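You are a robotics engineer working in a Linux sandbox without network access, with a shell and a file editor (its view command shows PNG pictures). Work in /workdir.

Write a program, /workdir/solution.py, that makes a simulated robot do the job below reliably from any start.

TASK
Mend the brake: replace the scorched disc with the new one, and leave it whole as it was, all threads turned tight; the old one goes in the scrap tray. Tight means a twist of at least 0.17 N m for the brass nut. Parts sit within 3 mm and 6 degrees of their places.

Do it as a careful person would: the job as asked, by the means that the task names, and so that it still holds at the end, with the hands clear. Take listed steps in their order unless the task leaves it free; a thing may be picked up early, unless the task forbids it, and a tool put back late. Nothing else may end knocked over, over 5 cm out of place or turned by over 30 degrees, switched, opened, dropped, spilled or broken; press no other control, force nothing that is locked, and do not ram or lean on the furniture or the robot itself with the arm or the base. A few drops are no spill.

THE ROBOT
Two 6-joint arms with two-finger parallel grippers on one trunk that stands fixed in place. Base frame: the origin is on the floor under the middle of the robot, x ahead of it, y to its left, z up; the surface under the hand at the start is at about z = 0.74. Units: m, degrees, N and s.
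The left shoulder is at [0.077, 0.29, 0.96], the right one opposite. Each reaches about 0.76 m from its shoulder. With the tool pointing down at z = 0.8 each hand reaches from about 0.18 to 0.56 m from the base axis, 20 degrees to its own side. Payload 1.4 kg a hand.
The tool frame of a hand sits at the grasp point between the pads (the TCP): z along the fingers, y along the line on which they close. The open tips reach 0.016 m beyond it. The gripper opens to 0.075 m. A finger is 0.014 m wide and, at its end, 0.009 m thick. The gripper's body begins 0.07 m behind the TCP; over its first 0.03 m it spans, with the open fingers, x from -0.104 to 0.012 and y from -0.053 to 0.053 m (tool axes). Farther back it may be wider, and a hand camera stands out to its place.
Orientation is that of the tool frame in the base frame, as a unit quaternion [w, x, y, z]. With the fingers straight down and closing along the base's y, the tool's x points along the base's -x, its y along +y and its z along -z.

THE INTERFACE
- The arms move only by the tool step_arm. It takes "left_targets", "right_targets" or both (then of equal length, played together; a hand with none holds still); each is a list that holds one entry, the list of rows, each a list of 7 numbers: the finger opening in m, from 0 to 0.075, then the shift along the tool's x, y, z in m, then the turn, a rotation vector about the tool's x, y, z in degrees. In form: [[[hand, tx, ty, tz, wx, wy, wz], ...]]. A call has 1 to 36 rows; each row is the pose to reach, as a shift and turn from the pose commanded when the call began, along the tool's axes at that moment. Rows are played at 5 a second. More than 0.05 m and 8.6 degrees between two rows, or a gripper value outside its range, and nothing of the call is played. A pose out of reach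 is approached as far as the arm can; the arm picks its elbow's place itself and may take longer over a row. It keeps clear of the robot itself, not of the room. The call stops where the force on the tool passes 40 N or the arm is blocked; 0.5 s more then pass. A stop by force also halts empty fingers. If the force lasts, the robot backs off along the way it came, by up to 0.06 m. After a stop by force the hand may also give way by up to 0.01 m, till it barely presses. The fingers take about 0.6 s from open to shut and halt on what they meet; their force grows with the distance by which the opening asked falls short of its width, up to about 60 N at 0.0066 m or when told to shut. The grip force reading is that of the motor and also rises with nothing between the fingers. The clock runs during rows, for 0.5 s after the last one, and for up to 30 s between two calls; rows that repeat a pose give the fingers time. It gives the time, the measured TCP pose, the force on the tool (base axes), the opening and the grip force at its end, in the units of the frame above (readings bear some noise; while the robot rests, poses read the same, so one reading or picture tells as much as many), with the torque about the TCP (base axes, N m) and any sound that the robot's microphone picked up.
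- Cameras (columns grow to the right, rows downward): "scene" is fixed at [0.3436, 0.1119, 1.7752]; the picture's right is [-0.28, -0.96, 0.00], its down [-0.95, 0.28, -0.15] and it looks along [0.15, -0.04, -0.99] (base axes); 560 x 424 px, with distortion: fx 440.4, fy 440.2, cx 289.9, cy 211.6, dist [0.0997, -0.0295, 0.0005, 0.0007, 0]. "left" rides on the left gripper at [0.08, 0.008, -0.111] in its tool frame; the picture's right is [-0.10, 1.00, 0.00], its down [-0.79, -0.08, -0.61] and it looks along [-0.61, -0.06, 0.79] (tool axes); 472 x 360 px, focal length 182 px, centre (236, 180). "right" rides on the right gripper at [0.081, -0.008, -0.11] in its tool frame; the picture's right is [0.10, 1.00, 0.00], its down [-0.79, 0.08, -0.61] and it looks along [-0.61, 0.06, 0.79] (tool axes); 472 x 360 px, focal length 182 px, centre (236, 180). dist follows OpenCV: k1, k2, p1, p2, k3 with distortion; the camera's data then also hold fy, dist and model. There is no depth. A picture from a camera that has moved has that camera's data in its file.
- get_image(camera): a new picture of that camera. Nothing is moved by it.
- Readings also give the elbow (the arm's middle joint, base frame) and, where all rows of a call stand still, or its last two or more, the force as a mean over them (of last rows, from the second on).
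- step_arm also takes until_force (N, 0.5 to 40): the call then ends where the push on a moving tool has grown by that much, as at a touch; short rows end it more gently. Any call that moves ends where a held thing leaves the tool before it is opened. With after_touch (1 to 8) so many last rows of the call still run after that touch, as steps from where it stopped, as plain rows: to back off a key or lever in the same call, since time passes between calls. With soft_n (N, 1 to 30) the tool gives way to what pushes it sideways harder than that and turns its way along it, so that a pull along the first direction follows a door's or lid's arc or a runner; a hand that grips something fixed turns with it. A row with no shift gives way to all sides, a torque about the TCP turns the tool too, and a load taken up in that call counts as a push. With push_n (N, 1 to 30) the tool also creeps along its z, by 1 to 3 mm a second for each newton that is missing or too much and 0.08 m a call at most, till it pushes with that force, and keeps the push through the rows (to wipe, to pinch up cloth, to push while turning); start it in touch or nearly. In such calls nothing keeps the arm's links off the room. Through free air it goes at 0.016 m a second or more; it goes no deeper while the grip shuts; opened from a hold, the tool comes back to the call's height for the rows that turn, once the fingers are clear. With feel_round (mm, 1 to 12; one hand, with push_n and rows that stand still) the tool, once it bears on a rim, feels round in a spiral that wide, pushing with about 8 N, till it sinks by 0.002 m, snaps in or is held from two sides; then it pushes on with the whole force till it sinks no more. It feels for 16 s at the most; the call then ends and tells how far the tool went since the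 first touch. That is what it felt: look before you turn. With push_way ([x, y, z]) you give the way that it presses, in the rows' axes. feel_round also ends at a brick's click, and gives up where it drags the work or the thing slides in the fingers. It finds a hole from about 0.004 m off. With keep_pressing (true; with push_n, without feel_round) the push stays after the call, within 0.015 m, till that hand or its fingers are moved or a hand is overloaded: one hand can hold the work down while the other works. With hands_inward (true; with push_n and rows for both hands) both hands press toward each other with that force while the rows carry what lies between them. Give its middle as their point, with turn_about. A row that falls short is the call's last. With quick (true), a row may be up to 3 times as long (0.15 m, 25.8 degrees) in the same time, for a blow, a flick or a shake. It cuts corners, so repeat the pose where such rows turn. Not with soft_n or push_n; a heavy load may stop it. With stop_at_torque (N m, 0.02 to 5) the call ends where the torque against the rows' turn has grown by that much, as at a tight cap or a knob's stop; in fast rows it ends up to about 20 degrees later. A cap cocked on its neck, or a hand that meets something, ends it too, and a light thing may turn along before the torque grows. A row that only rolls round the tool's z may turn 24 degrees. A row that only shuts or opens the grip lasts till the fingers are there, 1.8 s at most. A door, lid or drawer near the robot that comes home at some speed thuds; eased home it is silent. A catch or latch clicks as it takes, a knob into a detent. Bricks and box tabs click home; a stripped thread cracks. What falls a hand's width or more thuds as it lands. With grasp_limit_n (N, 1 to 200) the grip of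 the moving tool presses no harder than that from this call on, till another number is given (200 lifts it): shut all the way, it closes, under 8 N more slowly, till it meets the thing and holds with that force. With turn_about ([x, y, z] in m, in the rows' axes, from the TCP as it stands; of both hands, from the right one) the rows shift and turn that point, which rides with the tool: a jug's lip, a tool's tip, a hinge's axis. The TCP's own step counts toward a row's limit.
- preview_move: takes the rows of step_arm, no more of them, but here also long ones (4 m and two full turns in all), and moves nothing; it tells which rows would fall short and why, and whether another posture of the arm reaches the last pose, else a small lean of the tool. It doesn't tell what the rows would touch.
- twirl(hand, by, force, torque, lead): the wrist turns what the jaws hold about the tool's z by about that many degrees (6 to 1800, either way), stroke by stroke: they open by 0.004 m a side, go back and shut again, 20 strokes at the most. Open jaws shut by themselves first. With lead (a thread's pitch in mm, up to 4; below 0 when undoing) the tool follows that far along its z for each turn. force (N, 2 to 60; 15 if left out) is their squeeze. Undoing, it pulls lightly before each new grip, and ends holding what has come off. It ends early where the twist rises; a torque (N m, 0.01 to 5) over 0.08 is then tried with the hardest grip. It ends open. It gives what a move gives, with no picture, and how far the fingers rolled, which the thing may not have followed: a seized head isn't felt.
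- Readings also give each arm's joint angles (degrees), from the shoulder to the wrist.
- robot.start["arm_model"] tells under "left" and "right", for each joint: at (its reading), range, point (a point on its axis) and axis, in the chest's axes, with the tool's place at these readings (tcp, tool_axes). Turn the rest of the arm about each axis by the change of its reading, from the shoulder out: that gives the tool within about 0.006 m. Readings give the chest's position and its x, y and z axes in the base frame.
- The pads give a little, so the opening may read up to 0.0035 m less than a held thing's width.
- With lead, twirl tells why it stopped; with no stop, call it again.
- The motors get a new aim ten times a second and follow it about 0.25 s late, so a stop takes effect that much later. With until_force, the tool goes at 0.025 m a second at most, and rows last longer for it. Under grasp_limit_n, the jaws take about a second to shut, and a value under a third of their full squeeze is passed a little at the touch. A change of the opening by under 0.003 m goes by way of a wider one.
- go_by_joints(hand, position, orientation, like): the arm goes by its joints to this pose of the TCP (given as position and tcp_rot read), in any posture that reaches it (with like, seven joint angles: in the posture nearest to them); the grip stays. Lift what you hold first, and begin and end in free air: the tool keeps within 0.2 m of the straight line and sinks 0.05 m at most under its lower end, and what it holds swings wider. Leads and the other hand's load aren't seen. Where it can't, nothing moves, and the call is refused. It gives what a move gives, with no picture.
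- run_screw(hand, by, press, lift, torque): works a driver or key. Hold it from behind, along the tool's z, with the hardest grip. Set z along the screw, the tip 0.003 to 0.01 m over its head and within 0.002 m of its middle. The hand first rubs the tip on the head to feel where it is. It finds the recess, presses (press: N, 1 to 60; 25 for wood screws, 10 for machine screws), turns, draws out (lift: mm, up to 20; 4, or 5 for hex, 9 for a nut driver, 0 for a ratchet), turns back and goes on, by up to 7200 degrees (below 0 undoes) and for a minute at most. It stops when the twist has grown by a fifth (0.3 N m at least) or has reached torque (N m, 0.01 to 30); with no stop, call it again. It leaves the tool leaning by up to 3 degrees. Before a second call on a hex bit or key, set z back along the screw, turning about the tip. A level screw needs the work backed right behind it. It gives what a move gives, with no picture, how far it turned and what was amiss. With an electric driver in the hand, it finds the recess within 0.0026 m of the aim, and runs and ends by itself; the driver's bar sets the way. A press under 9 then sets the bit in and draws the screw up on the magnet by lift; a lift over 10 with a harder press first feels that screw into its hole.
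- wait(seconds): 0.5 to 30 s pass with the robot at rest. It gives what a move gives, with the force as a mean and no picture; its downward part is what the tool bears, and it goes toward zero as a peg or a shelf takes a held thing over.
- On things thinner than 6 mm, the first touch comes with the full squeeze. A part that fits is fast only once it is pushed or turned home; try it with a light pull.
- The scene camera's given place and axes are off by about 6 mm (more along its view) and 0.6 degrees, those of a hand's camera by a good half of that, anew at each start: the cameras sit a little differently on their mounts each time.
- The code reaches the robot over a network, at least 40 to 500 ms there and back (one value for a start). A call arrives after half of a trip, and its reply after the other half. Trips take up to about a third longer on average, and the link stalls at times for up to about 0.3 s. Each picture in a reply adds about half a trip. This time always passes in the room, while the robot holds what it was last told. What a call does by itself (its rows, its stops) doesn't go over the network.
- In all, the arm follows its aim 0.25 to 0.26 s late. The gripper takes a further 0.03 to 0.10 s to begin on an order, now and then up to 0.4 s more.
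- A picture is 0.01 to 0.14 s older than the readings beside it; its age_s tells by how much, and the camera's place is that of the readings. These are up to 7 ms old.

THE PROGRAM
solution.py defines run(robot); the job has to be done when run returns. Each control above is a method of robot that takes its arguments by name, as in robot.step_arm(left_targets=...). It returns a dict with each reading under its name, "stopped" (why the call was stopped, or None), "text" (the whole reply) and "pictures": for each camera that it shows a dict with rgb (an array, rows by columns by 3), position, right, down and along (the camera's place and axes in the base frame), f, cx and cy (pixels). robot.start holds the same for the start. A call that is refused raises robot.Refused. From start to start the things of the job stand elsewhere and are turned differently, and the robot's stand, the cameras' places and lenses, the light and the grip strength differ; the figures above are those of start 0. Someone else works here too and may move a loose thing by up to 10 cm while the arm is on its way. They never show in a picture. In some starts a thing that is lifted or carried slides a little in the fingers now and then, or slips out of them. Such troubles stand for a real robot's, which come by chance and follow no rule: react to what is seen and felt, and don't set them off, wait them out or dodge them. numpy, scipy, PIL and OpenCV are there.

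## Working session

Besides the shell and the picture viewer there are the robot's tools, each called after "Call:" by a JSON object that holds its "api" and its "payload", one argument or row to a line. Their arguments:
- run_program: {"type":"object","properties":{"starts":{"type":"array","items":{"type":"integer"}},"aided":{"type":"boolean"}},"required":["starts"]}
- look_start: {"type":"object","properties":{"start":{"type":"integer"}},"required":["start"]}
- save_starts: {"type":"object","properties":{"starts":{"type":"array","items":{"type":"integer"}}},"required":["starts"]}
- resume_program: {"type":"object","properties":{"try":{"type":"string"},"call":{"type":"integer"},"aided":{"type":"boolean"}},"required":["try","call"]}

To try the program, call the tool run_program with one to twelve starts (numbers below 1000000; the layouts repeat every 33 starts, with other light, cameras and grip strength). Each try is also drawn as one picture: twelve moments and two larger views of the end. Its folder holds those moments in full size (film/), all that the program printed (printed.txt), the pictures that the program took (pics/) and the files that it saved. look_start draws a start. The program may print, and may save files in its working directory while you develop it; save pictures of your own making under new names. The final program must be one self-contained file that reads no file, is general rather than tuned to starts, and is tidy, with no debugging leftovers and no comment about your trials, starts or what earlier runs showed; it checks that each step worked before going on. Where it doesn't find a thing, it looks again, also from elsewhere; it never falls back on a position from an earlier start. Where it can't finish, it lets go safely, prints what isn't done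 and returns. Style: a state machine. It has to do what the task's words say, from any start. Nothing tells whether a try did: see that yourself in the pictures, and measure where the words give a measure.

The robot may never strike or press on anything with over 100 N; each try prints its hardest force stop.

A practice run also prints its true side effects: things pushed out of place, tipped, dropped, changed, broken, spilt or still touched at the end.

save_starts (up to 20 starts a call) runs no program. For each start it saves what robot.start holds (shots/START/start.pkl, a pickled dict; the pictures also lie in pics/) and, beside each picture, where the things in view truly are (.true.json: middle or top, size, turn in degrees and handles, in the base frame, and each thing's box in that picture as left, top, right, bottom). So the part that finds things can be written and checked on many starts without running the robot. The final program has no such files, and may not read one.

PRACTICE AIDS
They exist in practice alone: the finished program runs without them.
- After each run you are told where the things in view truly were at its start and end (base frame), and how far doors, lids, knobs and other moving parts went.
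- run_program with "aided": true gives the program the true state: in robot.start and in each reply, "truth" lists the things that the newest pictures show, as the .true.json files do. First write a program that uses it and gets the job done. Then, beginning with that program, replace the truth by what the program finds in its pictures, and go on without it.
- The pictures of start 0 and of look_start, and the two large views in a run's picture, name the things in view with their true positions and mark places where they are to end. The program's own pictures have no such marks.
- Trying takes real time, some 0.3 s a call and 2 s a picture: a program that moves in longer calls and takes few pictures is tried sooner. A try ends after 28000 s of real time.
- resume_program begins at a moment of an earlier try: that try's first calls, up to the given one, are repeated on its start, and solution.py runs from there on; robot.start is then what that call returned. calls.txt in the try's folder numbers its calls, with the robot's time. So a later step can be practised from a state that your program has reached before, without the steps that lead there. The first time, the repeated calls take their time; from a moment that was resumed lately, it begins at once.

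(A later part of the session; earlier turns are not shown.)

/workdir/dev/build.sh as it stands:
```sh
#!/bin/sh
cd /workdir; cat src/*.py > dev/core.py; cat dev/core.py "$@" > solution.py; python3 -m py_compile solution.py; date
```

```bash
cd /workdir; cat src/f_*.py
```

```text
# ---------------------------------------------------------------- handling

WORK_PITCHES, STEEP_PITCHES = (24, 28, 32, 36), (40, 44, 48)


class Hand(Arm):
    """An arm at work on the bench: it looks at things, and takes, carries, sets down and fits the parts."""

    CLEAR = TABLE + 0.085
    VIEWS = ((0.085, 0, 16), (0.045, 0, 16), (0.03, -50, 18), (0.03, -90, 14), (0.03, 0, 30), (0.03, 50, 18),
             (0.03, 90, 14))

    def __init__(self, link, side, bench):
        super().__init__(link, side)
        self.bench, self.load, self.resting = bench, None, False
        self.bulk = np.vstack([HOUSING, self.mount.p + CAMERA_CASE])

    def raised(self, pose):
        """The pose, lifted till the hand and its load pass over everything on the bench."""
        lows = [pose.apply(np.vstack([FINGERTIP, self.bulk]))[:, 2].min() - 0.005]
        if self.load:
            lows.append(self.load.lowest(pose @ self.load.held))
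        return self.drawn_in(pose.shifted(UP * max(0.0, self.CLEAR - min(lows))), 0.04, 32)

    def drawn_in(self, pose, most, elbow):
        """The pose, drawn toward the shoulder as far as the arm's reach asks."""
        poses = (pose.shifted(-back * heading(self.azimuth(pose.p))) for back in np.linspace(0, most, 30))
        return next((pose for pose in poses if self.reaches(pose, elbow)), pose)

    def is_clear(self, tool, part, margin=0.005):
        """Whether the open hand, standing round the part, keeps off other things and doesn't overhang the table."""
        finger = FINGER_SKIN + [0, part.opening / 2, 0]
        points = np.vstack([tool.apply(np.vstack([finger, finger * [1, -1, 1]])), tool.apply(self.bulk) - UP * 0.01])
        things = [other for other in self.bench.others(part)
                  if part.upset or apart(tool.apply(FINGERTIP), other.pose.p) > other.radius]
        ground = self.bench.ground(points, things, margin, TABLE - 0.004) - max(0.003 - margin, 0)
        return np.all(points[:, 2] > ground) and tool.apply(-0.2 * UP)[1] < self.bench.left_edge

    def go(self, goal, **options):
        """Travel to the goal, over the top of things unless it is close by."""
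        here, self.resting = self.tool(), False
        if (apart(here.p, goal.p) < 0.012 and abs(self.facing(goal) - self.facing(here)) < 10
                and abs(pitch_of(goal) - pitch_of(here)) < 30):
            self.move(goal, pace=0.01, **options)
        else:
            start, end = self.raised(here), self.raised(goal)
            self.move(start, start, *self.arc(start, end), end, end, goal, **options)

    def arc(self, start, end):
        """Poses between two that differ much in pitch: the joints move evenly, which keeps them in their ranges."""
        first, last = self.posture(start), self.posture(end)
        if abs(pitch_of(end) - pitch_of(start)) < 45 or first is None or last is None:
            return []
        return [self.raised(self.chain(q + self.offsets)) for q in np.linspace(first, last, 8)[1:-1]]

    def withdraw(self):
        self.move(self.raised(self.tool()), pace=0.012)

    def rest(self):
        if not self.resting:
            way = 0 if self.side == "left" else -35
            self.go(pinch(at_height(self.points[0] + 0.2 * heading(way), 0.965), way, 0))
            self.resting = True

    def viewpoint(self, point, swing=0.0, pitch=16.0):
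        return self.drawn_in(pinch(point, self.azimuth(point) + swing, pitch), 0.3, 45)

    def views_round(self, point):
        """Views of a place on the table, from high over it and from both sides."""
        views = []
        for height, swing in ((0.2, 0), (0.1, 80), (0.1, 0), (0.1, -80)):
            viewpoint = self.raised(self.viewpoint(at_height(point, TABLE + height), swing))
            if self.reaches(viewpoint, 30) and viewpoint.apply(-0.2 * UP)[1] < self.bench.left_edge:
                self.go(viewpoint, opening=0.075)
                views.append(self.look())
        return views

    def calibrate_on(self, thing):
        """Look at a thing from several sides and fit the arm's errors."""
        bench, sightings, miss, pose = self.bench, [], np.inf, thing.pose
        shape, top, spread = bench.shape(thing), bench.top(thing), [5, 5, 4, 1.5, 1.5, 3]
        thing.astray, self.offsets, self.sag = True, np.zeros(6), 0.0
        for height, swing, pitch in self.VIEWS:
            viewpoint = self.raised(self.viewpoint(at_height(pose.p, TABLE + top + height), swing, pitch))
            if not self.reaches(viewpoint, 30):
                continue
            self.go(viewpoint, opening=0.075)
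            view, guesses = self.look(), [pose]
            if not sightings:
                spots = [spot for spot in bench.spots(view, thing) if apart(spot, pose.p) < 0.13][:2]
                guesses = [bench.rough_fit(view, thing, spot)[1] for spot in [pose.p] + spots]
            quality, seen = view.best_fit(shape, [view.best_fit(shape, guesses, spread, top)[1]], spread, top)
            if quality > bench.GOOD:
                sightings.append((self.q, self.slack.copy(), seen.inverse() @ self.tool()))
                pose, miss = self.calibrate(sightings, seen)
            elif not sightings:
                break
        if len(sightings) < 4 or miss > 1.6:
            raise Trouble(f"the {self.side} hand does not get a steady sight of the {thing.name}")
        thing.pose, thing.astray, self.calibrated = pose, False, True

    def watch(self, thing=None, needed=True):
        """Take a picture and measure the load and the thing in it; returns the view."""
        view = self.look()
        if self.load:
            self.measure_load(view)
        if thing and not self.bench.see(view, thing, 1.2 if self.side == "left" else 3) and needed:
            thing.astray = True
            raise Trouble(f"the {thing.name} is not where it was")
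        return view

    def measure_load(self, view):
        """Measure how the load sits in the fingers, also if it has slid, and leave it out of the view."""
        part, tool = self.load, self.tool()
        self.check_grip(part)
        turns = (0, -15, 15) if part.symmetry == 60 else (0,)
        guesses = [tool @ part.gripped @ standing(0 * UP, turned) for turned in turns]
        quality, pose = view.best_fit(part.shape, guesses, part.spread(1.5, 0.6, 0.7, 1.5), part.grip_at)
        guesses = [tool @ part.gripped.shifted(slide) for slide in (0 * UP, 0.005 * UP)]
        slid = view.best_fit(part.shape, guesses, part.spread(4, 4, 5, 5), part.grip_at)
        if slid[0] > quality + 0.08:
            quality, pose = slid
            part.gripped = tool.inverse() @ pose
        if quality > self.bench.FAIR:
            part.held = tool.inverse() @ pose
        view.cover_thing(part.shape, tool @ part.held)

    def locate(self, part):
        """Measure where a part is, on the brake or off it; an upset one may be hidden from here."""
        self.watch(self.bench.brake if part.fitted else part, needed=not part.upset)
        return self.bench.place(part).p

    def stances(self, part, pitches, keyed):
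        """The yaws and pitches in which a part may be taken, best first.

        Keyed, the hand faces the part in a way that lets the fingers pass between the brake's studs.
        """
        azimuth = self.azimuth(self.bench.place(part).p)
        if part.upset:
            costs = {(azimuth + swing, pitch): part.awkwardness(azimuth + swing, pitch)
                     + 0.05 * (abs(swing) + abs(pitch - 24)) for swing in range(-100, 101, 5)
                     for pitch in range(-32, 49, 4)}
            return sorted((stance for stance in costs if costs[stance] < np.inf), key=costs.get)
        yaws = azimuth + np.arange(-70, 71, 10)
        if part.fitted:
            yaws = [self.work_yaw()]
        elif keyed and part.symmetry:
            yaws = azimuth + wrap(part.pose.yaw() + 60 - azimuth, part.symmetry) + part.symmetry * np.arange(-1, 2)
            yaws = yaws[np.abs(yaws - azimuth) < 75]
        return [(yaw, pitch) for pitch in pitches for yaw in sorted(yaws, key=lambda yaw: abs(yaw - azimuth))]

    def stance(self, part, pitches, keyed=False, last=None):
        """The best yaw and pitch that the hand has room and reach for, or None; the last one is kept to if it may be.

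        For an upset part, less room and a straighter elbow will do if need be.
        """
        pose, stances = self.bench.place(part), self.stances(part, pitches, keyed)
        close = [stance for stance in stances if last and stance[1] == last[1] and abs(stance[0] - last[0]) < 25]
        demands = [(0.005, 50)] + [(0.002, 50), (0.002, 28), (-0.001, 28)] * part.upset
        for choices in (sorted(close, key=lambda stance: abs(stance[0] - last[0])), stances):
            for (margin, elbow), (yaw, pitch) in itertools.product(demands, choices):
                tool = part.grasp(pose, yaw, pitch)
                if self.is_clear(tool, part, margin) and self.reaches(tool, elbow if pitch < 46 else 28):
                    return yaw, pitch
        return None

    def work_yaw(self):
        """The yaw at the brake in which one stud is straight behind the fingers."""
        brake = self.bench.brake.pose
        ahead = self.azimuth(brake.p) - 10
        return ahead + wrap(brake.yaw() + 60 - ahead, 120)

    def take(self, part, pitches, keyed=False):
        """Pick a part up from the table or off the brake."""
        def grasp(height):
            return part.grasp(self.bench.place(part), *stance).shifted(UP * height)

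        stance = None
        for attempt in range(6):
            stance = self.stance(part, pitches, keyed, stance)
            if not stance:
                raise Trouble(f"the {part.name} cannot be taken where it is")
            if attempt and self.tool().is_near(grasp(0.03)):
                break
            self.go(grasp(0.03), opening=part.opening)
            point = self.locate(part)
        else:
            raise Trouble(f"the {part.name} does not keep its place")
        self.move(grasp(0.012), pace=0.008)
        if apart(point, self.locate(part)) > 0.01:
            raise Trouble(f"the {part.name} was moved")
        self.move(grasp(0), pace=0.005)
        self.trim(grasp(0), 0.0012, 2)
        self.locate(part)
        self.grip(0.0, part.squeeze)
        self.hold(part, self.bench.place(part))
        self.check_grip(part)
        self.move(self.tool().shifted(UP * (part.entry + 0.004)), pace=0.003, free=False)
        self.withdraw()
        self.watch()

    def grips(self, part):
        return abs(self.width() + 0.001 - part.span) < 0.0045

    def check_grip(self, part):
        if not self.grips(part):
            raise Trouble(f"the fingers do not hold the {part.name}")

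    def hold(self, part, pose):
        """Note that the part, which was at this pose, is now the hand's load."""
        held = self.tool().inverse() @ pose
        part.gripped = part.held = held.shifted(part.middle(held) * [0, -1, 0])
        self.load, part.fitted, part.tight = part, False, False

    def let_go(self):
        """Open the fingers a little round the load, which stays where it is."""
        part = self.load
        part.pose = self.tool() @ part.held
        self.grip(min(part.opening, part.width + 0.012))
        self.load = part.held = part.gripped = None

    def landing(self, places):
        """The first of these places at which the load can best be set down, and the tool pose for that."""
        part = self.load
        flaws = {way: part.flaw(pinch(0 * UP, *way))
                 for way in itertools.product(range(-90, 91, 10), range(-42, 51, 4))}
        ways = sorted(flaws, key=lambda way: flaws[way] + 0.05 * abs(way[0]))
        for least, most in itertools.pairwise(min(flaws.values()) + np.array([0, 4, 10, 30, 200])):
            for point, (swing, pitch) in itertools.product(places, [way for way in ways if least <= flaws[way] < most]):
                tool = part.laid(point, self.azimuth(point) + swing, pitch)
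                if self.is_clear(tool, part) and self.reaches(tool, 50 if pitch_of(tool) < 46 else 28):
                    return point, tool
        raise Trouble(f"there is no place for the {part.name}")

    def put(self, places, point, height, thing=None):
        """Set the load down at one of the places(point), which are asked for anew after each look from above."""
        last = None
        for _ in range(6):
            point, goal = self.landing(places(point))
            if last and goal.is_near(last, 0.01, 14):
                return self.set_down(point, goal)
            self.go(goal.shifted(UP * height))
            self.bench.note_bare_table(self.watch(thing), point)
            last = goal
        raise Trouble(f"the place for the {self.load.name} does not stay free")

    def park(self, near, hands):
        """Set the load down on bare table near a point, within easy reach of these hands."""
        self.put(lambda point: self.bench.free_spots(self.load, point, hands), near, 0.04)

    def put_in_tray(self):
        tray = self.bench.tray
        self.put(lambda _: [tray.pose.p + UP * TRAY_FLOOR], None, 0.055, tray)

    def set_down(self, point, goal):
        """Lower the load onto the point, and see that it stays there; if it is laid down, it has to be looked for."""
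        part = self.load
        self.move(goal.shifted(UP * 0.006), pace=0.008)
        self.trim(goal.shifted(UP * 0.006), 0.002, 1)
        self.move(goal.shifted(-UP * 0.002), pace=0.003, free=False)
        self.let_go()
        part.upset, part.astray = False, part.pose.tilt() > part.steady + 3
        part.pose = standing(at_height(part.middle(part.pose), point[2]), part.pose.yaw())
        self.move(self.tool().shifted(UP * 0.035), pace=0.008)
        self.grip(part.opening)
        if point[2] > TABLE:
            self.move(self.viewpoint(point + UP * 0.065, pitch=20))
        if not part.astray:
            self.watch(part)

    def abandon(self):
        """Lower the load onto whatever is under it, and let go."""
        points = (self.tool() @ self.load.held).apply(self.load.shape.points)
        gap = (points[:, 2] - self.bench.ground(points, self.bench.others(self.load))).min()
        self.move(self.tool().shifted(-UP * gap), pace=0.005, free=False)
        self.let_go()

    def over_seat(self, rise, yaw=None, offset=0 * UP):
        """The tool pose that has the load at that height over its seat, with an offset that turns with the hand.

        Without a yaw, it is keyed to the brake.
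        """
        part, bench = self.load, self.bench
        if yaw is None:
            yaw = self.work_yaw()
            if part.symmetry:
                yaw += wrap(bench.brake.pose.yaw() + part.held.inverse().yaw() - yaw, part.symmetry)
        return part.tool_for(bench.seat(part, rise) + turn(UP * yaw) @ offset, yaw)

    def load_rise(self):
        return (self.tool() @ self.load.held).p[2] - self.bench.seat(self.load)[2]

    def approach_seat(self, yaw=None):
        """Bring the load over its seat, well above the studs."""
        for _ in range(4):
            goal = self.over_seat(self.load.entry + 0.02, yaw)
            self.go(goal)
            self.watch(self.bench.brake)
            if apart(goal.p, self.over_seat(self.load.entry + 0.02, yaw).p) < 0.005:
                return self.trim(self.over_seat(self.load.entry + 0.02, yaw), 0.0015, 2)
        raise Trouble("the brake does not keep its place")

    def aim_at_seat(self, yaw=None, offset=0 * UP):
        """Hold the load just over its guide, by eye."""
        rise = self.load.entry + 0.0035
        self.move(self.over_seat(rise, yaw, offset), pace=0.006)
        self.watch(self.bench.brake, needed=False)
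        self.trim(self.over_seat(rise, yaw, offset), 0.0008)

    def insert(self):
        """Slip the load onto its guide: set it on lightly, wriggle, and try a little aside if it doesn't sink."""
        part = self.load
        self.approach_seat()
        ring_of = [0.0012 * heading(angle) for angle in (0, 120, 240, 60, 180, 300)]
        for offset in [0 * UP, 0 * UP] + ring_of + [2 * offset for offset in ring_of]:
            self.aim_at_seat(offset=offset)
            goal = self.over_seat(part.entry - 0.004, offset=offset)
            self.move(goal, pace=0.002, free=False)
            if self.load_rise() > part.entry - 0.003:
                axis = self.bench.seat(part)
                twists = [goal.nudged(np.r_[0, 0, 0, UP * angle], axis) for angle in (2, 4, 6, 3, 0, -2, -4, -6, -3, 0)]
                self.follow(twists, force=-UP * 1.5)
            if self.load_rise() < part.entry - 0.003:
                return
        raise Trouble(f"the {part.name} does not go on")

    def press_home(self, forces, clicks):
        """Push the load down to its seat with rising force, till more clicks than these are heard, and ease off."""
        goal = self.tool().shifted(-UP * self.load_rise())
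        for force in forces:
            self.move(goal, pace=0.002, force=-UP * force)
            if self.link.clicks > clicks:
                break
        self.ease()

    def ease(self):
        """Take the force off the tool."""
        self.follow([self.tool()], settle=2, free=False)
```

```bash
cd /workdir; cat src/g_*.py src/h_*.py
```

```text
class Spanner:
    """Turns one nut with a hand's fingers, stroke by stroke, in the widest swing that the arm has there."""

    RUN_GRIP, HARD_GRIP = 25, 200
    SEAT_TORQUE, LEAST_TORQUE, TIGHT_TORQUE = 0.1, 0.21, 0.26
    DOUBT = 0.00015

    def __init__(self, hand, nut):
        self.hand, self.nut, self.bench = hand, nut, hand.bench
        point = self.bench.seat(nut, nut.grip_at + THREAD_LENGTH)
        azimuth, sweeps = hand.azimuth(point), []
        for pitch in range(12, 44, 4):
            halves = [next((swing - 5 for swing in range(5, 105, 5)
                            if not hand.reaches(pinch(point, azimuth + way * swing, pitch))), 100)
                      for way in (-1, 1)]
            sweeps.append((sum(halves) - 2 * pitch if sum(halves) > 40 else -np.inf, pitch, *halves))
        score, self.pitch, below, above = max(sweeps)
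        if score == -np.inf:
            raise Trouble("a nut is out of reach")
        self.low, self.high = azimuth - below, azimuth + above
        self.step = 14 if hand.radius(point) < 0.5 else 7
        self.travel = (above + below) / 360 * THREAD_PITCH

    def point(self):
        """Where the fingertips go: round the nut's head, and over the plate's boss."""
        return self.bench.seat(self.nut, max(BOSS_TOP + 0.004 - self.nut.seat[2], self.nut.rise + 0.013))

    def swing(self, last, step, climb=0.0, hump=0.0, **options):
        """Swing round the nut to that yaw, in steps of so many degrees; returns whether a twist stopped it."""
        first, start = self.hand.facing(self.hand.tool()), self.point()
        shares = np.linspace(0, 1, int(np.ceil(max(abs(last - first) / step, 1))) + 1)[1:]
        heights = climb * shares + hump * np.minimum(1, 2 * np.sin(np.pi * shares))
        poses = [pinch(start + UP * height, first + share * (last - first), self.pitch)
                 for share, height in zip(shares, heights)]
        return self.hand.follow(poses, **options, **({"quick": True} if step > 8 else {}))

    def stand_round(self, yaw):
        """Bring the open fingers round the nut at that yaw."""
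        hand, nut = self.hand, self.nut
        if norm(hand.tool().apply(FINGERTIP) - self.point()) < 0.012:
            self.swing(yaw, self.step, hump=0.008, opening=nut.opening)
        else:
            for _ in range(3):
                point = self.point()
                hand.go(pinch(point + UP * 0.025, yaw, self.pitch), opening=nut.opening)
                self.sight()
                if apart(point, self.point()) < 0.006:
                    break
            hand.move(pinch(self.point(), yaw, self.pitch), pace=0.008)
        rise = self.sight()
        if abs(rise - nut.rise) > 0.0015:
            nut.rise = float(np.clip((rise + nut.rise) / 2, 0, nut.entry))
        if hand.trim(pinch(self.point(), yaw, self.pitch), 0.0028) > 2.2:
            raise Trouble("the fingers do not come round the nut")

    def sight(self):
        """See that the nut is on its stud; returns how high it stands."""
        view = self.hand.watch(self.bench.brake)
        for rises in ([self.nut.rise], np.linspace(0, self.nut.entry, 3)):
            quality, rise, _ = self.bench.sits(view, self.nut, rises)
            if quality > self.bench.FAIR:
                return rise
        self.bench.lose(self.nut)
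        raise Trouble("a nut is not on its stud")

    def seize(self, squeeze, press):
        """Grip the nut and press on it, which keeps the light brake from sliding on the table."""
        hand = self.hand
        hand.follow([pinch(self.point(), hand.facing(hand.tool()), self.pitch)], opening=0.0, settle=1,
                    force=-UP * press, grasp_limit_n=squeeze)
        hand.check_grip(self.nut)

    def stroke(self, last, step, squeeze, press, **options):
        """Turn the nut to that yaw and count its rise; returns whether a twist stopped it."""
        hand, first = self.hand, self.hand.facing(self.hand.tool())
        self.seize(squeeze, press)
        stopped = self.swing(last, step, climb=(last - first) / 360 * THREAD_PITCH, settle=1, force=-UP * press,
                             ease=True, **options)
        hand.check_grip(self.nut)
        self.nut.rise += (hand.facing(hand.tool()) - first) / 360 * THREAD_PITCH
        return stopped

    def comes_off(self):
        """Lift the gripped nut slowly: True if it leaves the brake, else it is put back."""
        hand, nut, start = self.hand, self.nut, self.hand.tool()
        hand.grip(0.0, nut.squeeze)
        hand.hold(nut, standing(self.bench.seat(nut, THREAD_LENGTH)))
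        hand.move(start.shifted(UP * 0.02), pace=0.003, free=False)
        rise = hand.tool().p[2] - start.p[2]
        if rise > 0.012 and not self.bench.hangs(hand.watch(), nut, rise):
            return True
        hand.move(start, pace=0.003, free=False)
        self.let_stand(THREAD_LENGTH - self.DOUBT)
        return False

    def let_stand(self, rise):
        self.hand.let_go()
        self.nut.fitted, self.nut.rise = True, rise

    def leave(self):
        self.hand.grip(self.nut.opening)
        self.hand.withdraw()

    def undo(self):
        """Unscrew the nut till it is the hand's load; no stroke ends just where the thread does."""
        hand, nut, doubt = self.hand, self.nut, self.DOUBT
        for count in range(int(2 * THREAD_LENGTH / self.travel)):
            self.stand_round(self.low)
            last, left = self.high, THREAD_LENGTH - nut.rise
            if left > 2 * doubt and abs(left - self.travel) < doubt:
                last = self.low + (left - doubt) / THREAD_PITCH * 360
            if nut.tight or (count % 5 == 4 and nut.rise < 0.002):
                self.stroke(self.low + 30, 5, self.HARD_GRIP, 12)
                nut.tight = False
            self.stroke(last, self.step, self.RUN_GRIP, 5)
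            if nut.rise > THREAD_LENGTH + 0.8 * doubt and self.comes_off():
                return hand.withdraw()
        raise Trouble("a nut does not come off")

    def start(self):
        """Set the held nut on its stud and give it a first turn; it is let go once it is seen to have sunk on."""
        hand, nut, bench = self.hand, self.nut, self.bench
        yaws = np.linspace(self.high - 10, self.low, int((self.high - self.low) / 7) + 1)
        hand.approach_seat(yaws[0])
        for ahead in (0, 0.0025, -0.0025, 0.0045, 0, -0.0045):
            offset = ahead * heading(0)
            hand.aim_at_seat(yaws[0], offset)
            poses = [hand.over_seat(THREAD_LENGTH, yaw, offset) for yaw in (self.high, *yaws)]
            hand.move(poses[1], pace=0.002, force=-UP * 3)
            hand.follow(poses[2:], settle=1, force=-UP * 3, ease=True)
            view = hand.look()
            bench.see(view, bench.brake, 1.2)
            quality, rise, _ = bench.sits(view, nut, (THREAD_LENGTH, nut.entry))
            if quality > 0.5 and rise < THREAD_LENGTH + 0.0007:
                return self.let_stand(rise)
            hand.follow(poses[-2::-1], settle=1, free=False)
            hand.move(hand.over_seat(nut.entry + 0.012, self.high), pace=0.004, free=False)
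            hand.approach_seat(yaws[0])
        raise Trouble("a nut does not take the thread")

    def run_down(self):
        """Screw the nut down till it bears on the plate."""
        for _ in range(int(2 * THREAD_LENGTH / self.travel)):
            self.stand_round(self.high)
            way = (5, 30, 12) if self.nut.rise - self.travel < 0.0008 else (self.step, self.RUN_GRIP, 5)
            stopped = self.stroke(self.low, *way, stop_at_torque=self.SEAT_TORQUE)
            if self.nut.rise < (0.001 if stopped else -0.0003):
                self.nut.rise = 0.0
                return self.leave()
        raise Trouble("a nut does not come down on the plate")

    def tighten(self):
        """Turn the nut on in small steps till the twist, less that of the empty hand's friction, is enough."""
        hand, nut, first = self.hand, self.nut, min((self.low + self.high) / 2 + 25, self.high - 10)
        self.stand_round(first + 10)
        self.swing(first, 3)
        friction, twists = hand.reading("moment")[2], []
        self.seize(self.HARD_GRIP, 15)
        for yaw in np.arange(first - 5, max(first - 61, self.low), -5):
            self.swing(yaw, 2.5, force=-UP * 15)
            twists.append(hand.reading("moment")[2] - friction)
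            if twists[-1] > self.TIGHT_TORQUE:
                break
        nut.tight = twists[-1] > self.TIGHT_TORQUE or np.median(twists[-3:]) > self.LEAST_TORQUE
        hand.ease()
        self.leave()
        if not nut.tight:
            nut.rise = 0.0006
            raise Trouble("a nut did not come tight")


# ---------------------------------------------------------------- the job

class Job:
    """The state machine: each state is one step with one thing, and the bench tells which is due."""

    LOOKOUTS = ((0.37, 0.13, -5, 8), (0.34, 0.28, 5, 2), (0.27, 0.12, -20, -2), (0.33, 0.03, -35, 10))
    MOST_TRIES = 7

    def __init__(self, robot):
        self.link, self.bench = Link(robot), Bench()
        self.left, self.right = self.hands = [Hand(self.link, side, self.bench) for side in ("left", "right")]
        self.mapped, self.inspected, self.rounds = False, False, 0

    def due(self):
        """The states still to be gone through, in their order, each with its thing."""
        bench = self.bench
        states = [(self.calibrate, bench.brake, not self.left.calibrated), (self.map, bench.brake, not self.mapped)]
        states += [(self.put_away, hand.load, True) for hand in self.hands if hand.load]
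        states += [(self.search, thing, thing.astray) for thing in (bench.tray, bench.new_disc)
                   if thing is bench.tray or not thing.pose]
        states += [(self.hunt, part, part.astray) for part in bench.parts if part.pose]
        states += [(self.stand_up, part, part.upset) for part in bench.parts
                   if not (part is bench.old_disc and bench.scrapped())]
        states += [(self.search, bench.brake, bench.brake.astray)]
        if bench.old_disc.fitted:
            states += [(self.unscrew, nut, nut.fitted) for nut in bench.nuts]
            states += [(self.take_off, part, part.fitted) for part in (bench.plate, bench.collar)]
        states += [(self.scrap, bench.old_disc, not bench.scrapped())]
        states += [(self.fit, part, not part.fitted) for part in (bench.new_disc, bench.collar, bench.plate)]
        for nut in bench.nuts[::-1]:
            states += [(self.start, nut, not nut.fitted), (self.run_down, nut, nut.rise > 0.0005)]
        states += [(self.tighten, nut, not nut.tight) for nut in bench.nuts]
        states += [(self.inspect, bench.brake, not self.inspected)]
        return [(state, thing) for state, thing, due in states if due]

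    def run(self):
        tries = Counter()
        while self.due():
            state, thing = self.due()[0]
            tries[state, thing] += 1
            if tries[state, thing] > self.MOST_TRIES:
                break
            self.attempt(state, thing)
        self.attempt(self.finish, self.bench.brake)
        left = [f"{state.__name__.replace('_', ' ')}: {thing.name}" for state, thing in self.due()]
        print("Not done: " + "; ".join(left) if left else "The brake is mended.")

    def attempt(self, state, thing):
        try:
            state(thing)
        except (Trouble, self.link.robot.Refused) as trouble:
            print(f"{state.__name__}: {trouble}")
            for hand in self.hands:
                self.recover(hand)

    def recover(self, hand):
        """Get a hand clear of the work after a step that went wrong; a nut that may have caught is left behind."""
        for _ in range(3):
            try:
                if part := hand.load:
                    hand.grip(0.0)
                    on_stud = (hand.tool() @ part.held).is_near(Pose(self.bench.seat(part, 0.005)), 0.005, np.inf)
                    if not hand.grips(part) or on_stud and part in self.bench.nuts:
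                        hand.let_go()
                        self.bench.lose(part)
                if not hand.load and hand.opening == 0:
                    hand.grip(min(hand.width() + 0.012, 0.075))
                if not hand.resting:
                    hand.withdraw()
                    hand.limber()
                return
            except (Trouble, self.link.robot.Refused) as trouble:
                print(f"recover: {trouble}")

    def use(self, hand):
        """Give the bench to one hand."""
        (self.right if hand is self.left else self.left).rest()
        if hand is self.right and not hand.calibrated:
            hand.calibrate_on(self.bench.tray)
        return hand

    def parking(self):
        return self.bench.brake.pose.p + [-0.03, 0.13, 0]

    def overviews(self):
        """Views of the table from the left hand, from one lookout after the other."""
        hand = self.use(self.left)
        self.rounds += 1
        for x, y, yaw, pitch in self.LOOKOUTS:
            aside = 0.0 if self.rounds < 3 else np.sin(2.4 * self.rounds)
            hand.go(hand.drawn_in(pinch(np.array([x, y + 0.03 * aside, 0.96]), yaw - 20 * aside, pitch), 0.1, 40),
                    opening=0.075)
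            yield hand.look()

    def calibrate(self, brake):
        if not any(self.bench.discover([view], brake) for view in self.overviews()):
            raise Trouble("the brake is not in sight")
        self.left.calibrate_on(brake)

    def map(self, _):
        views = list(self.overviews())
        for view in views:
            self.bench.note_bare_table(view)
        for thing in self.bench.things:
            if thing.astray:
                self.bench.discover(views, thing)
        self.mapped = True

    def search(self, thing):
        for view in self.overviews():
            self.bench.note_bare_table(view)
            if self.bench.discover([view], thing):
                return
        raise Trouble(f"the {thing.name} is not in sight")

    def hunt(self, part):
        """Look for a part that fell or was moved, round its last place and then all over, and then from close by."""
        hand = self.use(self.left if self.left.radius(part.pose.p) < max(0.6, self.right.radius(part.pose.p))
                        else self.right)
        last, views = part.pose, hand.views_round(part.pose.p)
        found = len(views) > 1 and self.bench.hunt(views, part, 0.2)
        if not found and not self.bench.hunt(list(self.overviews()), part, 0.6):
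            raise Trouble(f"the {part.name} is not in sight")
        if not found or apart(part.pose.p, last.p) > 0.04:
            views = self.use(hand).views_round(part.pose.p)
            if len(views) > 1 and not self.bench.hunt(views, part, 0.03):
                raise Trouble(f"the {part.name} is not where it seemed to be")
        self.bench.regain(part)

    def stand_up(self, part):
        self.pass_on(part, self.left)

    def put_away(self, part):
        hand = self.left if self.left.load is part else self.right
        hand.park(self.parking() if hand is self.left else hand.tool().p, [hand])

    def unscrew(self, nut):
        Spanner(self.use(self.left), nut).undo()
        self.left.park(self.parking(), [self.left])

    def take_off(self, part):
        self.use(self.left).take(part, WORK_PITCHES)
        self.left.park(self.parking(), [self.left])

    def pass_on(self, part, to):
        """Have whichever hand can take the part set it down within easy reach of the hand given."""
        for pitches, hand in itertools.product((WORK_PITCHES, STEEP_PITCHES), self.hands):
            if hand.stance(part, pitches):
                self.use(hand).take(part, pitches)
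                middle = (hand.points[0] + to.points[0]) / 2
                near = self.parking() if hand is to is self.left else middle + [0.36, 0, 0]
                return hand.park(near, {hand} if part.upset else {hand, to})
        part.upset = not part.fitted
        raise Trouble(f"the {part.name} is out of reach")

    def scrap(self, disc):
        floor = self.bench.tray.pose.p + UP * TRAY_FLOOR
        for hand in self.hands[:1] if disc.fitted else self.hands:
            pitches = [pitch for pitch in WORK_PITCHES + (STEEP_PITCHES[:2] if hand is self.right else ())
                       if hand.reaches(pinch(floor, hand.azimuth(floor), pitch), 55)]
            if hand.stance(disc, pitches):
                self.use(hand).take(disc, pitches)
                return hand.put_in_tray()
        self.pass_on(disc, min(self.hands, key=lambda hand: hand.radius(floor)))

    def fetch(self, part, pitches):
        """Have the left hand take a loose part in a way that suits its seat."""
        if not self.left.stance(part, pitches, keyed=True):
            self.pass_on(part, self.left)
        self.use(self.left).take(part, pitches, keyed=True)

    def fit(self, part):
        hand, bench = self.left, self.bench
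        self.fetch(part, WORK_PITCHES)
        clicks = self.link.clicks
        hand.insert()
        hand.press_home([6, 10, 15, 20, 26] if part is bench.collar else [4], clicks)
        if part is bench.collar and self.link.clicks == clicks:
            raise Trouble("the collar does not click")
        hand.let_go()
        part.fitted, part.rise = True, 0.0
        hand.move(hand.tool().shifted(UP * 0.03), pace=0.008)
        quality, rise, tilt = bench.sits(hand.watch(bench.brake), part, (0, part.entry / 2, part.entry))
        if quality < bench.FAIR or rise > 0.002 or tilt > 4:
            bench.lose(part)
            raise Trouble(f"the {part.name} is not on its seat")

    def start(self, nut):
        spanner = Spanner(self.left, nut)
        self.fetch(nut, [spanner.pitch])
        spanner.start()

    def run_down(self, nut):
        Spanner(self.use(self.left), nut).run_down()

    def tighten(self, nut):
        Spanner(self.use(self.left), nut).tighten()

    def inspect(self, brake):
        hand = self.use(self.left)
        hand.go(hand.viewpoint(brake.pose.p + UP * 0.11), opening=0.075)
        view = hand.watch(brake)
        for nut in self.bench.nuts:
            quality, rise, _ = self.bench.sits(view, nut, (0, THREAD_LENGTH))
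            nut.tight = quality > self.bench.FAIR and rise < 0.002
        self.inspected = all(nut.tight for nut in self.bench.nuts)

    def finish(self, _):
        for hand in self.hands:
            if hand.load:
                hand.abandon()
            hand.rest()


def run(robot):
    Job(robot).run()
```

```bash
cd /workdir; cat dev/log.py dev/x_res.py dev/seg.sh; ls runs | tail -20; df -h /workdir | tail -1
```

```text
import pickle, time, sys
np.set_printoptions(precision=4, suppress=True, linewidth=200)
LOG = []
_out = open('dev.txt', 'w')
BASE = [0]
def say(*a):
    print(BASE[0] + len(LOG) - 1, *a, file=_out, flush=True)
_call = Link.call
def short(t):
    return {'brass nut': 'N', 'brake body': 'B', 'end plate': 'P', 'new disc': 'D', 'scorched disc': 'O', 'scrap tray': 'T', 'retaining collar': 'C'}.get(t['name'], t['name']) + ' %d %d %d y%d' % (*np.round(np.array(t['centre']) * 1000), t.get('yaw') or 0) + (' t%d' % t['tilt'] if t.get('tilt') else '')
TRUTH = {}
def _logged(self, name, **kw):
    if not LOG: LOG.append(('start', {}, self.robot.start))
    t = time.time(); o = _call(self, name, **kw); LOG.append((name, kw, o)); o['real'] = time.time() - t
    extra = [l for l in o['text'].split('\n') if l and not l.startswith(('left_', 'right_', 'chest', 'clock', 'left joints', 'right joints', 'taken'))]
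    if extra: say('   >>', name, ' | '.join(extra)[:600])
    if name == 'get_image' and 'truth' in o:
        TRUTH['now'] = o
        s = [short(t) for t in o['truth'] if 'centre' in t and t['name'] in ('brass nut', 'brake body', 'end plate', 'new disc', 'scorched disc', 'scrap tray', 'retaining collar')]
        new = [x for x in s if x not in TRUTH.get('old', ())]
        if new: say('   truth', ' | '.join(new))
        TRUTH['old'] = (list(TRUTH.get('old', ())) + new)[-14:]
    return o
Link.call = _logged
def save():
    for k in range(0, len(LOG), 60):
        with open('log_%02d.pkl' % (k // 60), 'wb') as f: pickle.dump(LOG[k:k + 60], f)
def mm(step): return np.round(step * [1000, 1000, 1000, 1, 1, 1], 1)
def brief(pose): return 'None' if pose is None else '%.1f %.1f %.1f y%.1f t%.1f' % (*pose.p * 1000, pose.yaw(), pose.tilt())
def caller(k=2):
    names = []; f = sys._getframe(k)
    while f and len(names) < 2:
        if f.f_code.co_name not in ('move', 'follow', 'swing', 'go', 'wrapped', 'watch'): names.append(f.f_code.co_name)
        f = f.f_back
    return '<'.join(names)
def show(tag, A, goal=None):
    if not hasattr(A, "load"): A.load = None
    o = A.link.readings; h = A.side; T = A.tool()
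    say(tag, 't', o['clock'], h[0], np.round(T.p * 1000, 1), 'y%.0f' % A.facing(T), '' if goal is None else mm(goal.step_to(T)), 'F', o[h + '_wrist_force'], 'Mz', o[h + '_moment'][2], 'op', o[h + '_opening'], o.get(h + '_finger_force'), ('rise %.1f' % (A.load_rise() * 1000)) if A.load and apart(T.p, A.bench.seat(A.load)) < .02 else '')
def after(cls, name):
    def deco(hook):
        f = getattr(cls, name)
        def wrapped(self, *a, **k):
            r = f(self, *a, **k); hook(self, r, *a, **k); return r
        wrapped.__name__ = name; setattr(cls, name, wrapped)
    return deco
@after(Arm, 'follow')
def _(A, r, poses, **k): show(caller(3), A, poses[-1])
@after(Arm, 'grip')
def _(A, r, *a): show('grip<' + caller(3), A)
FITS = []
@after(View, 'best_fit')
def _(V, r, *a): FITS.append(r[0])
@after(Bench, 'see')
def _(B, r, view, thing, *a): say(' see', thing.name, 'ok' if r else 'FAILED', 'q', np.round(FITS, 2), brief(thing.pose)); FITS.clear()
@after(Bench, 'discover')
def _(B, r, view, thing): say(' discover', thing.name, r, 'q %.2f' % max(FITS + [0]), brief(thing.pose)); FITS.clear()
@after(Bench, 'sits')
def _(B, r, view, part, *a): say(' sits', part.name, 'q %.2f rise %.1f tilt %.1f' % (r[0], r[1] * 1000, r[2]), 'count %.1f' % (part.rise * 1000)); FITS.clear()
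@after(Bench, 'hangs')
def _(B, r, view, nut, rise): say(' hangs', r, 'rise %.1f' % (rise * 1000), np.round(FITS, 2)); FITS.clear()
@after(Bench, 'hunt')
def _(B, r, views, part, reach): say(' hunt', part.name, r, len(views), 'views', len(FITS), 'fits', np.round(sorted(FITS)[-6:], 2), brief(part.pose)); FITS.clear()
@after(Bench, 'regain')
def _(B, r, part): say(' regain', part.name, 'upset', part.upset, 'fitted', part.fitted)
@after(Hand, 'stance')
def _(A, r, part, *a, **k): part.upset and say(' stance', A.side, r and np.round(r), r and 'awk %.0f' % part.awkwardness(*r))
@after(Hand, 'landing')
def _(A, r, *a): say(' landing', np.round(r[0], 3), 'yaw %.0f pitch %.0f' % (A.facing(r[1]), pitch_of(r[1])), 'tilt %.0f' % (r[1] @ A.load.held).tilt())
@after(Hand, 'measure_load')
def _(A, r, view):
    p = A.load; P = A.tool() @ p.held
    say(' load', p.name, 'q', np.round(FITS, 2), brief(P), 'held-gripped', mm((A.tool() @ p.gripped).step_to(P))); FITS.clear()
@after(Arm, 'calibrate')
def _(A, r, s, *a): say(' cal', len(s), 'q', np.round(FITS, 2), 'miss %.2f' % r[1], brief(r[0]), 'off', np.round(A.offsets, 1), 'sag %.1f play %.2f' % (A.sag * 1000, A.play[0])); FITS.clear()
_attempt = Job.attempt
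def attempt(self, state, thing):
    say('=====', state.__name__, thing.name, 'real %.0f' % (time.time() - T0)); checkpoint(self); _attempt(self, state, thing)
Job.attempt = attempt
T0 = time.time()
_print = print
def print(*a, **k):
    _print(*a, **k)
    if not k: say('!!!!!', *a)
class _Out(pickle.Pickler):
    def persistent_id(self, o):
        if isinstance(o, Link): return 'Link()'
        if isinstance(o, type) and globals().get(o.__name__) is o and o.__module__ == Link.__module__: return o.__name__
        if isinstance(o, Shape): return next((n for n in ('BODY', 'PLATE', 'NUT', 'COLLAR', 'DISC', 'TRAY', 'SCORCHED') if o is globals()[n]), None)
def checkpoint(job):
    n = BASE[0] + len(LOG) - 1
    if LOG:
        with open('ck_%d.pkl' % n, 'wb') as f: _Out(f).dump((job, {k: v for k, v in job.link.readings.items() if k != 'pictures'}, None))
def restore(robot, run, n):
    link = Link(robot)
    class In(pickle.Unpickler):
        def persistent_load(self, pid): return link if pid == 'Link()' else globals()[pid]
    job, link.readings, _ = In(open('/workdir/runs/%s/ck_%d.pkl' % (run, n), 'rb')).load()
    BASE[0] = n; LOG.append(('start', {}, robot.start))
    return job
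def main(robot): Job(robot).run()
def run(robot):
    try: main(robot)
    finally: save()

class Quit(BaseException): pass
CASES = [('018_start211', 'lost'), ('018_start222', 'lost'), ('018_start227', 'ck_153'), ('015_start107', 'lost'), ('015_start114', 'lost'), ('013_start7', 'ck_250')]
CASES += eval(open('/workdir/dev/cases.txt').read())
STOP = eval(open('/workdir/dev/stop.txt').read())
def load_case(robot):
    link, best = Link(robot), None
    class In(pickle.Unpickler):
        def persistent_load(self, pid): return link if pid == 'Link()' else globals().get(pid, Shape)
    for run, name in CASES:
        try: job, readings, _ = In(open('/workdir/runs/%s/%s.pkl' % (run, name), 'rb')).load()
        except Exception as e: say('cannot load', run, e); continue
        d = norm(np.array(readings['left_position']) - robot.start['left_position']) * 1000 + abs(readings['clock'] - robot.start['clock'])
        if best is None or d < best[0]: best = d, run, name, job, readings
    d, run, name, job, link.readings = best
    LOG.append(('start', {}, robot.start)); say('case', run, name, d)
    old, new = job.bench, Bench()
    twin = dict(zip(map(id, old.things), new.things))
    for a, b in zip(old.things, new.things):
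        for k in ('pose', 'astray', 'upset', 'fitted', 'rise', 'tight', 'gripped', 'held'):
            if k in a.__dict__: setattr(b, k, a.__dict__[k])
    new.bare = old.bare; new.left_edge = GRID[new.bare, 1].max(); job.bench = new
    for h in job.hands:
        h.bench, h.load, h.bulk = new, h.load and twin[id(h.load)], np.vstack([HOUSING, h.mount.p + CAMERA_CASE])
        h.__dict__.setdefault('gain', 1.0); h.__dict__.setdefault('doubt', np.full(6, 0.04))
    return job, name
_attempt2 = Job.attempt
SEEN = []
def attempt(self, state, thing):
    SEEN.append(state.__name__)
    if len(SEEN) > STOP['most'] or ('hunt' in SEEN and sum(s not in ('hunt', 'stand_up', 'put_away', 'search') for s in SEEN[SEEN.index('hunt'):]) > STOP['after']):
        checkpoint(self); say('QUIT before', state.__name__); raise Quit
    _attempt2(self, state, thing)
Job.attempt = attempt
def main(robot):
    job, name = load_case(robot)
    try:
        if name == 'lost':
            for hand in job.hands: job.recover(hand)
        job.run()
    except Quit: pass
#!/bin/sh
# seg.sh run from to
awk -v a=$2 -v b=$3 '$1>=a && $1<=b' /workdir/runs/$1/dev.txt | sed 's/  */ /g; s/\[ /[/g; s/ \]/]/g; s/ t [0-9.]* l / /; s/held-gripped/hg/' | cut -c1-${4:-190}
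016_start133
016_start136
016_start138
016_start139
016_start148
016_start155
016_start156
016_start161
017_start4
017_start9
018_start199
018_start202
018_start204
018_start205
018_start211
018_start214
018_start222
018_start227
019_start222
020_start211
/dev/vda        252G  3.1G   79G   4% /
```

```bash
cd /workdir; dev/build.sh dev/log.py dev/x_res.py; cd dev; export OMP_NUM_THREADS=1; python3 mock.py 0 6 2>&1 | tail -8
```

```text
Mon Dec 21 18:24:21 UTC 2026
    t = time.time(); o = _call(self, name, **kw); LOG.append((name, kw, o)); o['real'] = time.time() - t
                         ~~~~~^^^^^^^^^^^^^^^^^^
  File "/workdir/solution.py", line 415, in call
    reply = getattr(self.robot, name)(**arguments)
  File "/workdir/dev/mock.py", line 66, in step_arm
    qc = a.solve(P, a.command); assert qc is not None, P.p
                                       ^^^^^^^^^^^^^^
AssertionError: [0.2431 0.1305 1.0249]
```

Call:
{"api": "resume_program", "payload": {
  "try": "018_start211",
  "call": 255,
  "aided": true
}}

```text
start 211: the program ran to its end; ended at 1166 s after 163 calls; force stops 0; side effects: none; picture: runs/021_start211/film.png
truly, at the start (base frame, m): new disc middle [0.446, 0.166, 0.744], turned -5.0 degrees; end plate middle [0.555, 0.16, 0.788], turned -90.0 degrees; brass nut middle [0.594, 0.16, 0.798], turned -90.0 degrees; brass nut middle [0.536, 0.194, 0.798], turned -90.0 degrees; brass nut middle [0.536, 0.126, 0.798], turned -90.0 degrees; scrap tray top [0.498, -0.026, 0.744], turned 106.0 degrees; scrap tray middle [0.498, -0.026, 0.754], turned 106.0 degrees; brake body middle [0.555, 0.16, 0.767], turned -90.0 degrees; door lever middle [0.189, 0.622, 1.021], turned to -0.0 degrees (shut 0.0, open 40.0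)
truly, at the end (base frame, m): new disc middle [0.446, 0.166, 0.744], turned -5.0 degrees; end plate middle [0.556, 0.159, 0.788], turned -90.0 degrees; brass nut middle [0.461, 0.328, 0.752], turned 96.0 degrees; brass nut middle [0.472, 0.272, 0.753], turned -38.0 degrees; brass nut middle [0.527, 0.29, 0.753], turned -80.0 degrees; scrap tray top [0.498, -0.026, 0.744], turned 106.0 degrees; brake body middle [0.555, 0.16, 0.767], turned -90.0 degrees; steel cycloid disc middle [0.484, -0.399, 0.744], turned -55.0 degrees; bronze cycloid disc middle [0.485, -0.499, 0.744], turned -75.0 degrees; scrap tray middle [0.498, -0.026, 0.754], turned 106.0 degrees; output flange middle [0.585, -0.38, 0.769], turned -80.0 degrees; eccentric cam middle [0.575, -0.45, 0.744], turned 20.0 degrees; brake leaflet middle [0.803, 0.05, 0.873], turned -97.0 degrees; eccentric cam middle [0.575, -0.51, 0.744], turned -50.0 degrees
truly, parts that move: door lever turns from 0 (shut) to 40 (open) degrees: -0 at the start, -0 to -0 on the way, -0 at the end
```

```bash
cd /workdir; grep -E "=====|!!!!!|hunt|regain|stance|landing|>>|truth|QUIT" runs/021_start211/dev.txt | cut -c1-220 | head -70
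```

```text
4 ===== hunt nut real 4
5 views_round<hunt t 781.7 l [516.6 184.8 957.9] y-14 [ 0.9  1.3  0.6  0.4 -0.1  0.4] F [-8.6, 2.1, -2.8] Mz 0.05 op 0.0748 0.0 
6    truth D 446 166 744 y-5 | P 555 159 788 y-90 | N 620 136 751 y53 t71 | N 472 272 753 y-38 | N 527 290 753 y-79 | B 555 160 767 y-90 | T 498 -26 754 y106
7 views_round<hunt t 786.8 l [538.  174.4 856.9] y66 [-0.3  0.6 -0.4  0.1 -0.1  0. ] F [-8.2, 2.8, -1.4] Mz -0.08 op 0.0748 0.1 
9 views_round<hunt t 791.8 l [556.2 172.7 858.7] y-14 [ 0.5 -0.5  1.4 -0.  -0.2  0. ] F [-6.0, 1.4, -1.0] Mz 0.02 op 0.0748 0.1 
11 views_round<hunt t 796.8 l [540.5 180.9 857.7] y-94 [ 0.3 -0.3  0.4  0.2  0.1  0.1] F [-9.2, 0.9, -1.6] Mz 0.03 op 0.0748 0.0 
12  hunt nut True 4 views 3124 fits [0.56 0.56 0.57 0.57 0.63 0.63] 606.6 145.4 745.7 y-203.4 t73.2
12  regain nut upset True fitted False
12 ===== stand_up nut real 47
12  stance left [-16.  28.] awk 51
12  stance left [-16.  28.] awk 51
14  stance left [-16.  28.] awk 51
24    truth P 556 159 788 y-90 | N 623 135 836 y49 t49
24  landing [0.458 0.332 0.74 ] yaw 5 pitch 14 tilt 86
26    truth N 460 328 788 y77 t64
26  landing [0.458 0.332 0.74 ] yaw 5 pitch 18 tilt 86
32 ===== hunt nut real 134
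33 views_round<hunt t 871.0 l [452.6 330.9 956.7] y5 [-0.8 -1.5 -0.6 -0.1 -0.   0.2] F [-0.5, -0.7, -1.5] Mz -0.03 op 0.0749 0.0 
34    truth N 470 328 752 y93 t90
35 views_round<hunt t 876.1 l [457.6 327.8 858.1] y85 [ 0.3 -0.5  0.8 -0.1 -0.3 -0.1] F [-0.5, 0.8, 1.1] Mz -0.04 op 0.0749 0.0 
37 views_round<hunt t 881.1 l [454.3 332.4 858.2] y4 [ 1.   0.   0.9  0.  -0.3 -0.2] F [3.1, -0.1, -0.6] Mz 0.05 op 0.0749 0.0 
39 views_round<hunt t 886.1 l [456.  336.5 857.5] y-75 [-0.7 -0.5  0.2 -0.1  0.2  0.1] F [-5.7, -1.4, 0.0] Mz 0.04 op 0.0749 0.1 
40  hunt nut True 4 views 336 fits [0.72 0.72 0.72 0.72 0.72 0.72] 453.6 332.9 749.1 y-176.7 t86.5
40  regain nut upset True fitted False
40 ===== stand_up nut real 156
40  stance left [10. -8.] awk 29
40  stance left [10. -8.] awk 29
42  stance left [10. -8.] awk 31
52    truth N 473 327 836 y99 t90
52  landing [0.458 0.332 0.74 ] yaw 5 pitch -2 tilt 84
54    truth N 463 327 791 y90 t84
54  landing [0.458 0.332 0.74 ] yaw 5 pitch -2 tilt 85
59 ===== hunt nut real 185
60 views_round<hunt t 931.4 l [455.1 331.5 961.3] y5 [-0.5 -0.   3.9  0.1 -0.5 -0. ] F [3.4, 0.6, 1.3] Mz -0.06 op 0.0748 0.0 
61    truth N 465 327 752 y94 t90
62 views_round<hunt t 936.4 l [458.7 328.2 857.1] y85 [-0.9  0.7 -0.2  0.   0.1  0.1] F [0.2, 0.7, 1.8] Mz -0.03 op 0.0748 0.1 
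64 views_round<hunt t 941.4 l [455.9 331.3 857.8] y5 [ 0.4 -0.2  0.5  0.  -0.1 -0.1] F [3.7, 1.1, -0.9] Mz 0.05 op 0.0748 0.1 
66 views_round<hunt t 946.5 l [458.  335.7 857.8] y-75 [-0.9 -0.5  0.5 -0.1  0.1 -0. ] F [-5.2, -1.3, -0.2] Mz 0.04 op 0.0748 0.0 
67  hunt nut True 4 views 336 fits [0.74 0.74 0.74 0.74 0.74 0.74] 448.5 332.5 749.3 y-176.2 t87.2
67  regain nut upset True fitted False
67 ===== stand_up nut real 204
67  stance left [ 10. -12.] awk 25
67  stance left [ 10. -12.] awk 25
69  stance left [ 10. -12.] awk 28
79    truth N 461 327 839 y99 t90
79  landing [0.458 0.332 0.74 ] yaw 5 pitch -6 tilt 85
81    truth D 446 166 744 y-5 | N 463 328 790 y91 t85
81  landing [0.458 0.332 0.74 ] yaw 5 pitch -6 tilt 86
86 ===== hunt nut real 235
87 views_round<hunt t 992.4 l [453.1 331.3 960.8] y5 [-0.3 -1.2  3.5 -0.2 -0.6  0.1] F [4.2, 0.1, 2.5] Mz -0.05 op 0.0747 0.1 
88    truth N 462 328 752 y94 t90
89 views_round<hunt t 997.5 l [456.9 328.4 858.2] y85 [-0.5 -0.1  0.9 -0.3 -0.1 -0.1] F [1.0, 1.1, 1.6] Mz -0.03 op 0.0747 0.2 
90    truth N 472 272 753 y-38
91 views_round<hunt t 1002.5 l [453.7 332.  857.5] y5 [ 0.3 -0.5  0.2  0.1 -0.1 -0. ] F [5.9, -0.2, -0.3] Mz 0.06 op 0.0747 0.1 
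92    truth N 527 290 753 y-79
93 views_round<hunt t 1007.5 l [454.9 336.8 856.7] y-75 [-1.8 -0.3 -0.6  0.3  0.2  0.1] F [-4.8, -1.8, -0.3] Mz 0.06 op 0.0747 0.0 
94    truth B 555 160 767 y-90
94  hunt nut True 4 views 336 fits [0.73 0.73 0.73 0.73 0.73 0.74] 445.6 332.5 749.1 y-175.6 t87.8
94  regain nut upset True fitted False
94 ===== stand_up nut real 255
94  stance left [  5. -12.] awk 26
94  stance left [  5. -12.] awk 26
96    truth T 498 -26 754 y106
96  stance left [  5. -12.] awk 27
98    truth P 556 159 788 y-90
104    truth N 457 327 835 y95 t89 | N 527 290 753 y-80
104  landing [0.458 0.332 0.74 ] yaw 5 pitch -10 tilt 87
106    truth N 464 327 789 y93 t87
106  landing [0.458 0.332 0.74 ] yaw 5 pitch -6 tilt 84
111 ===== hunt nut real 283
```

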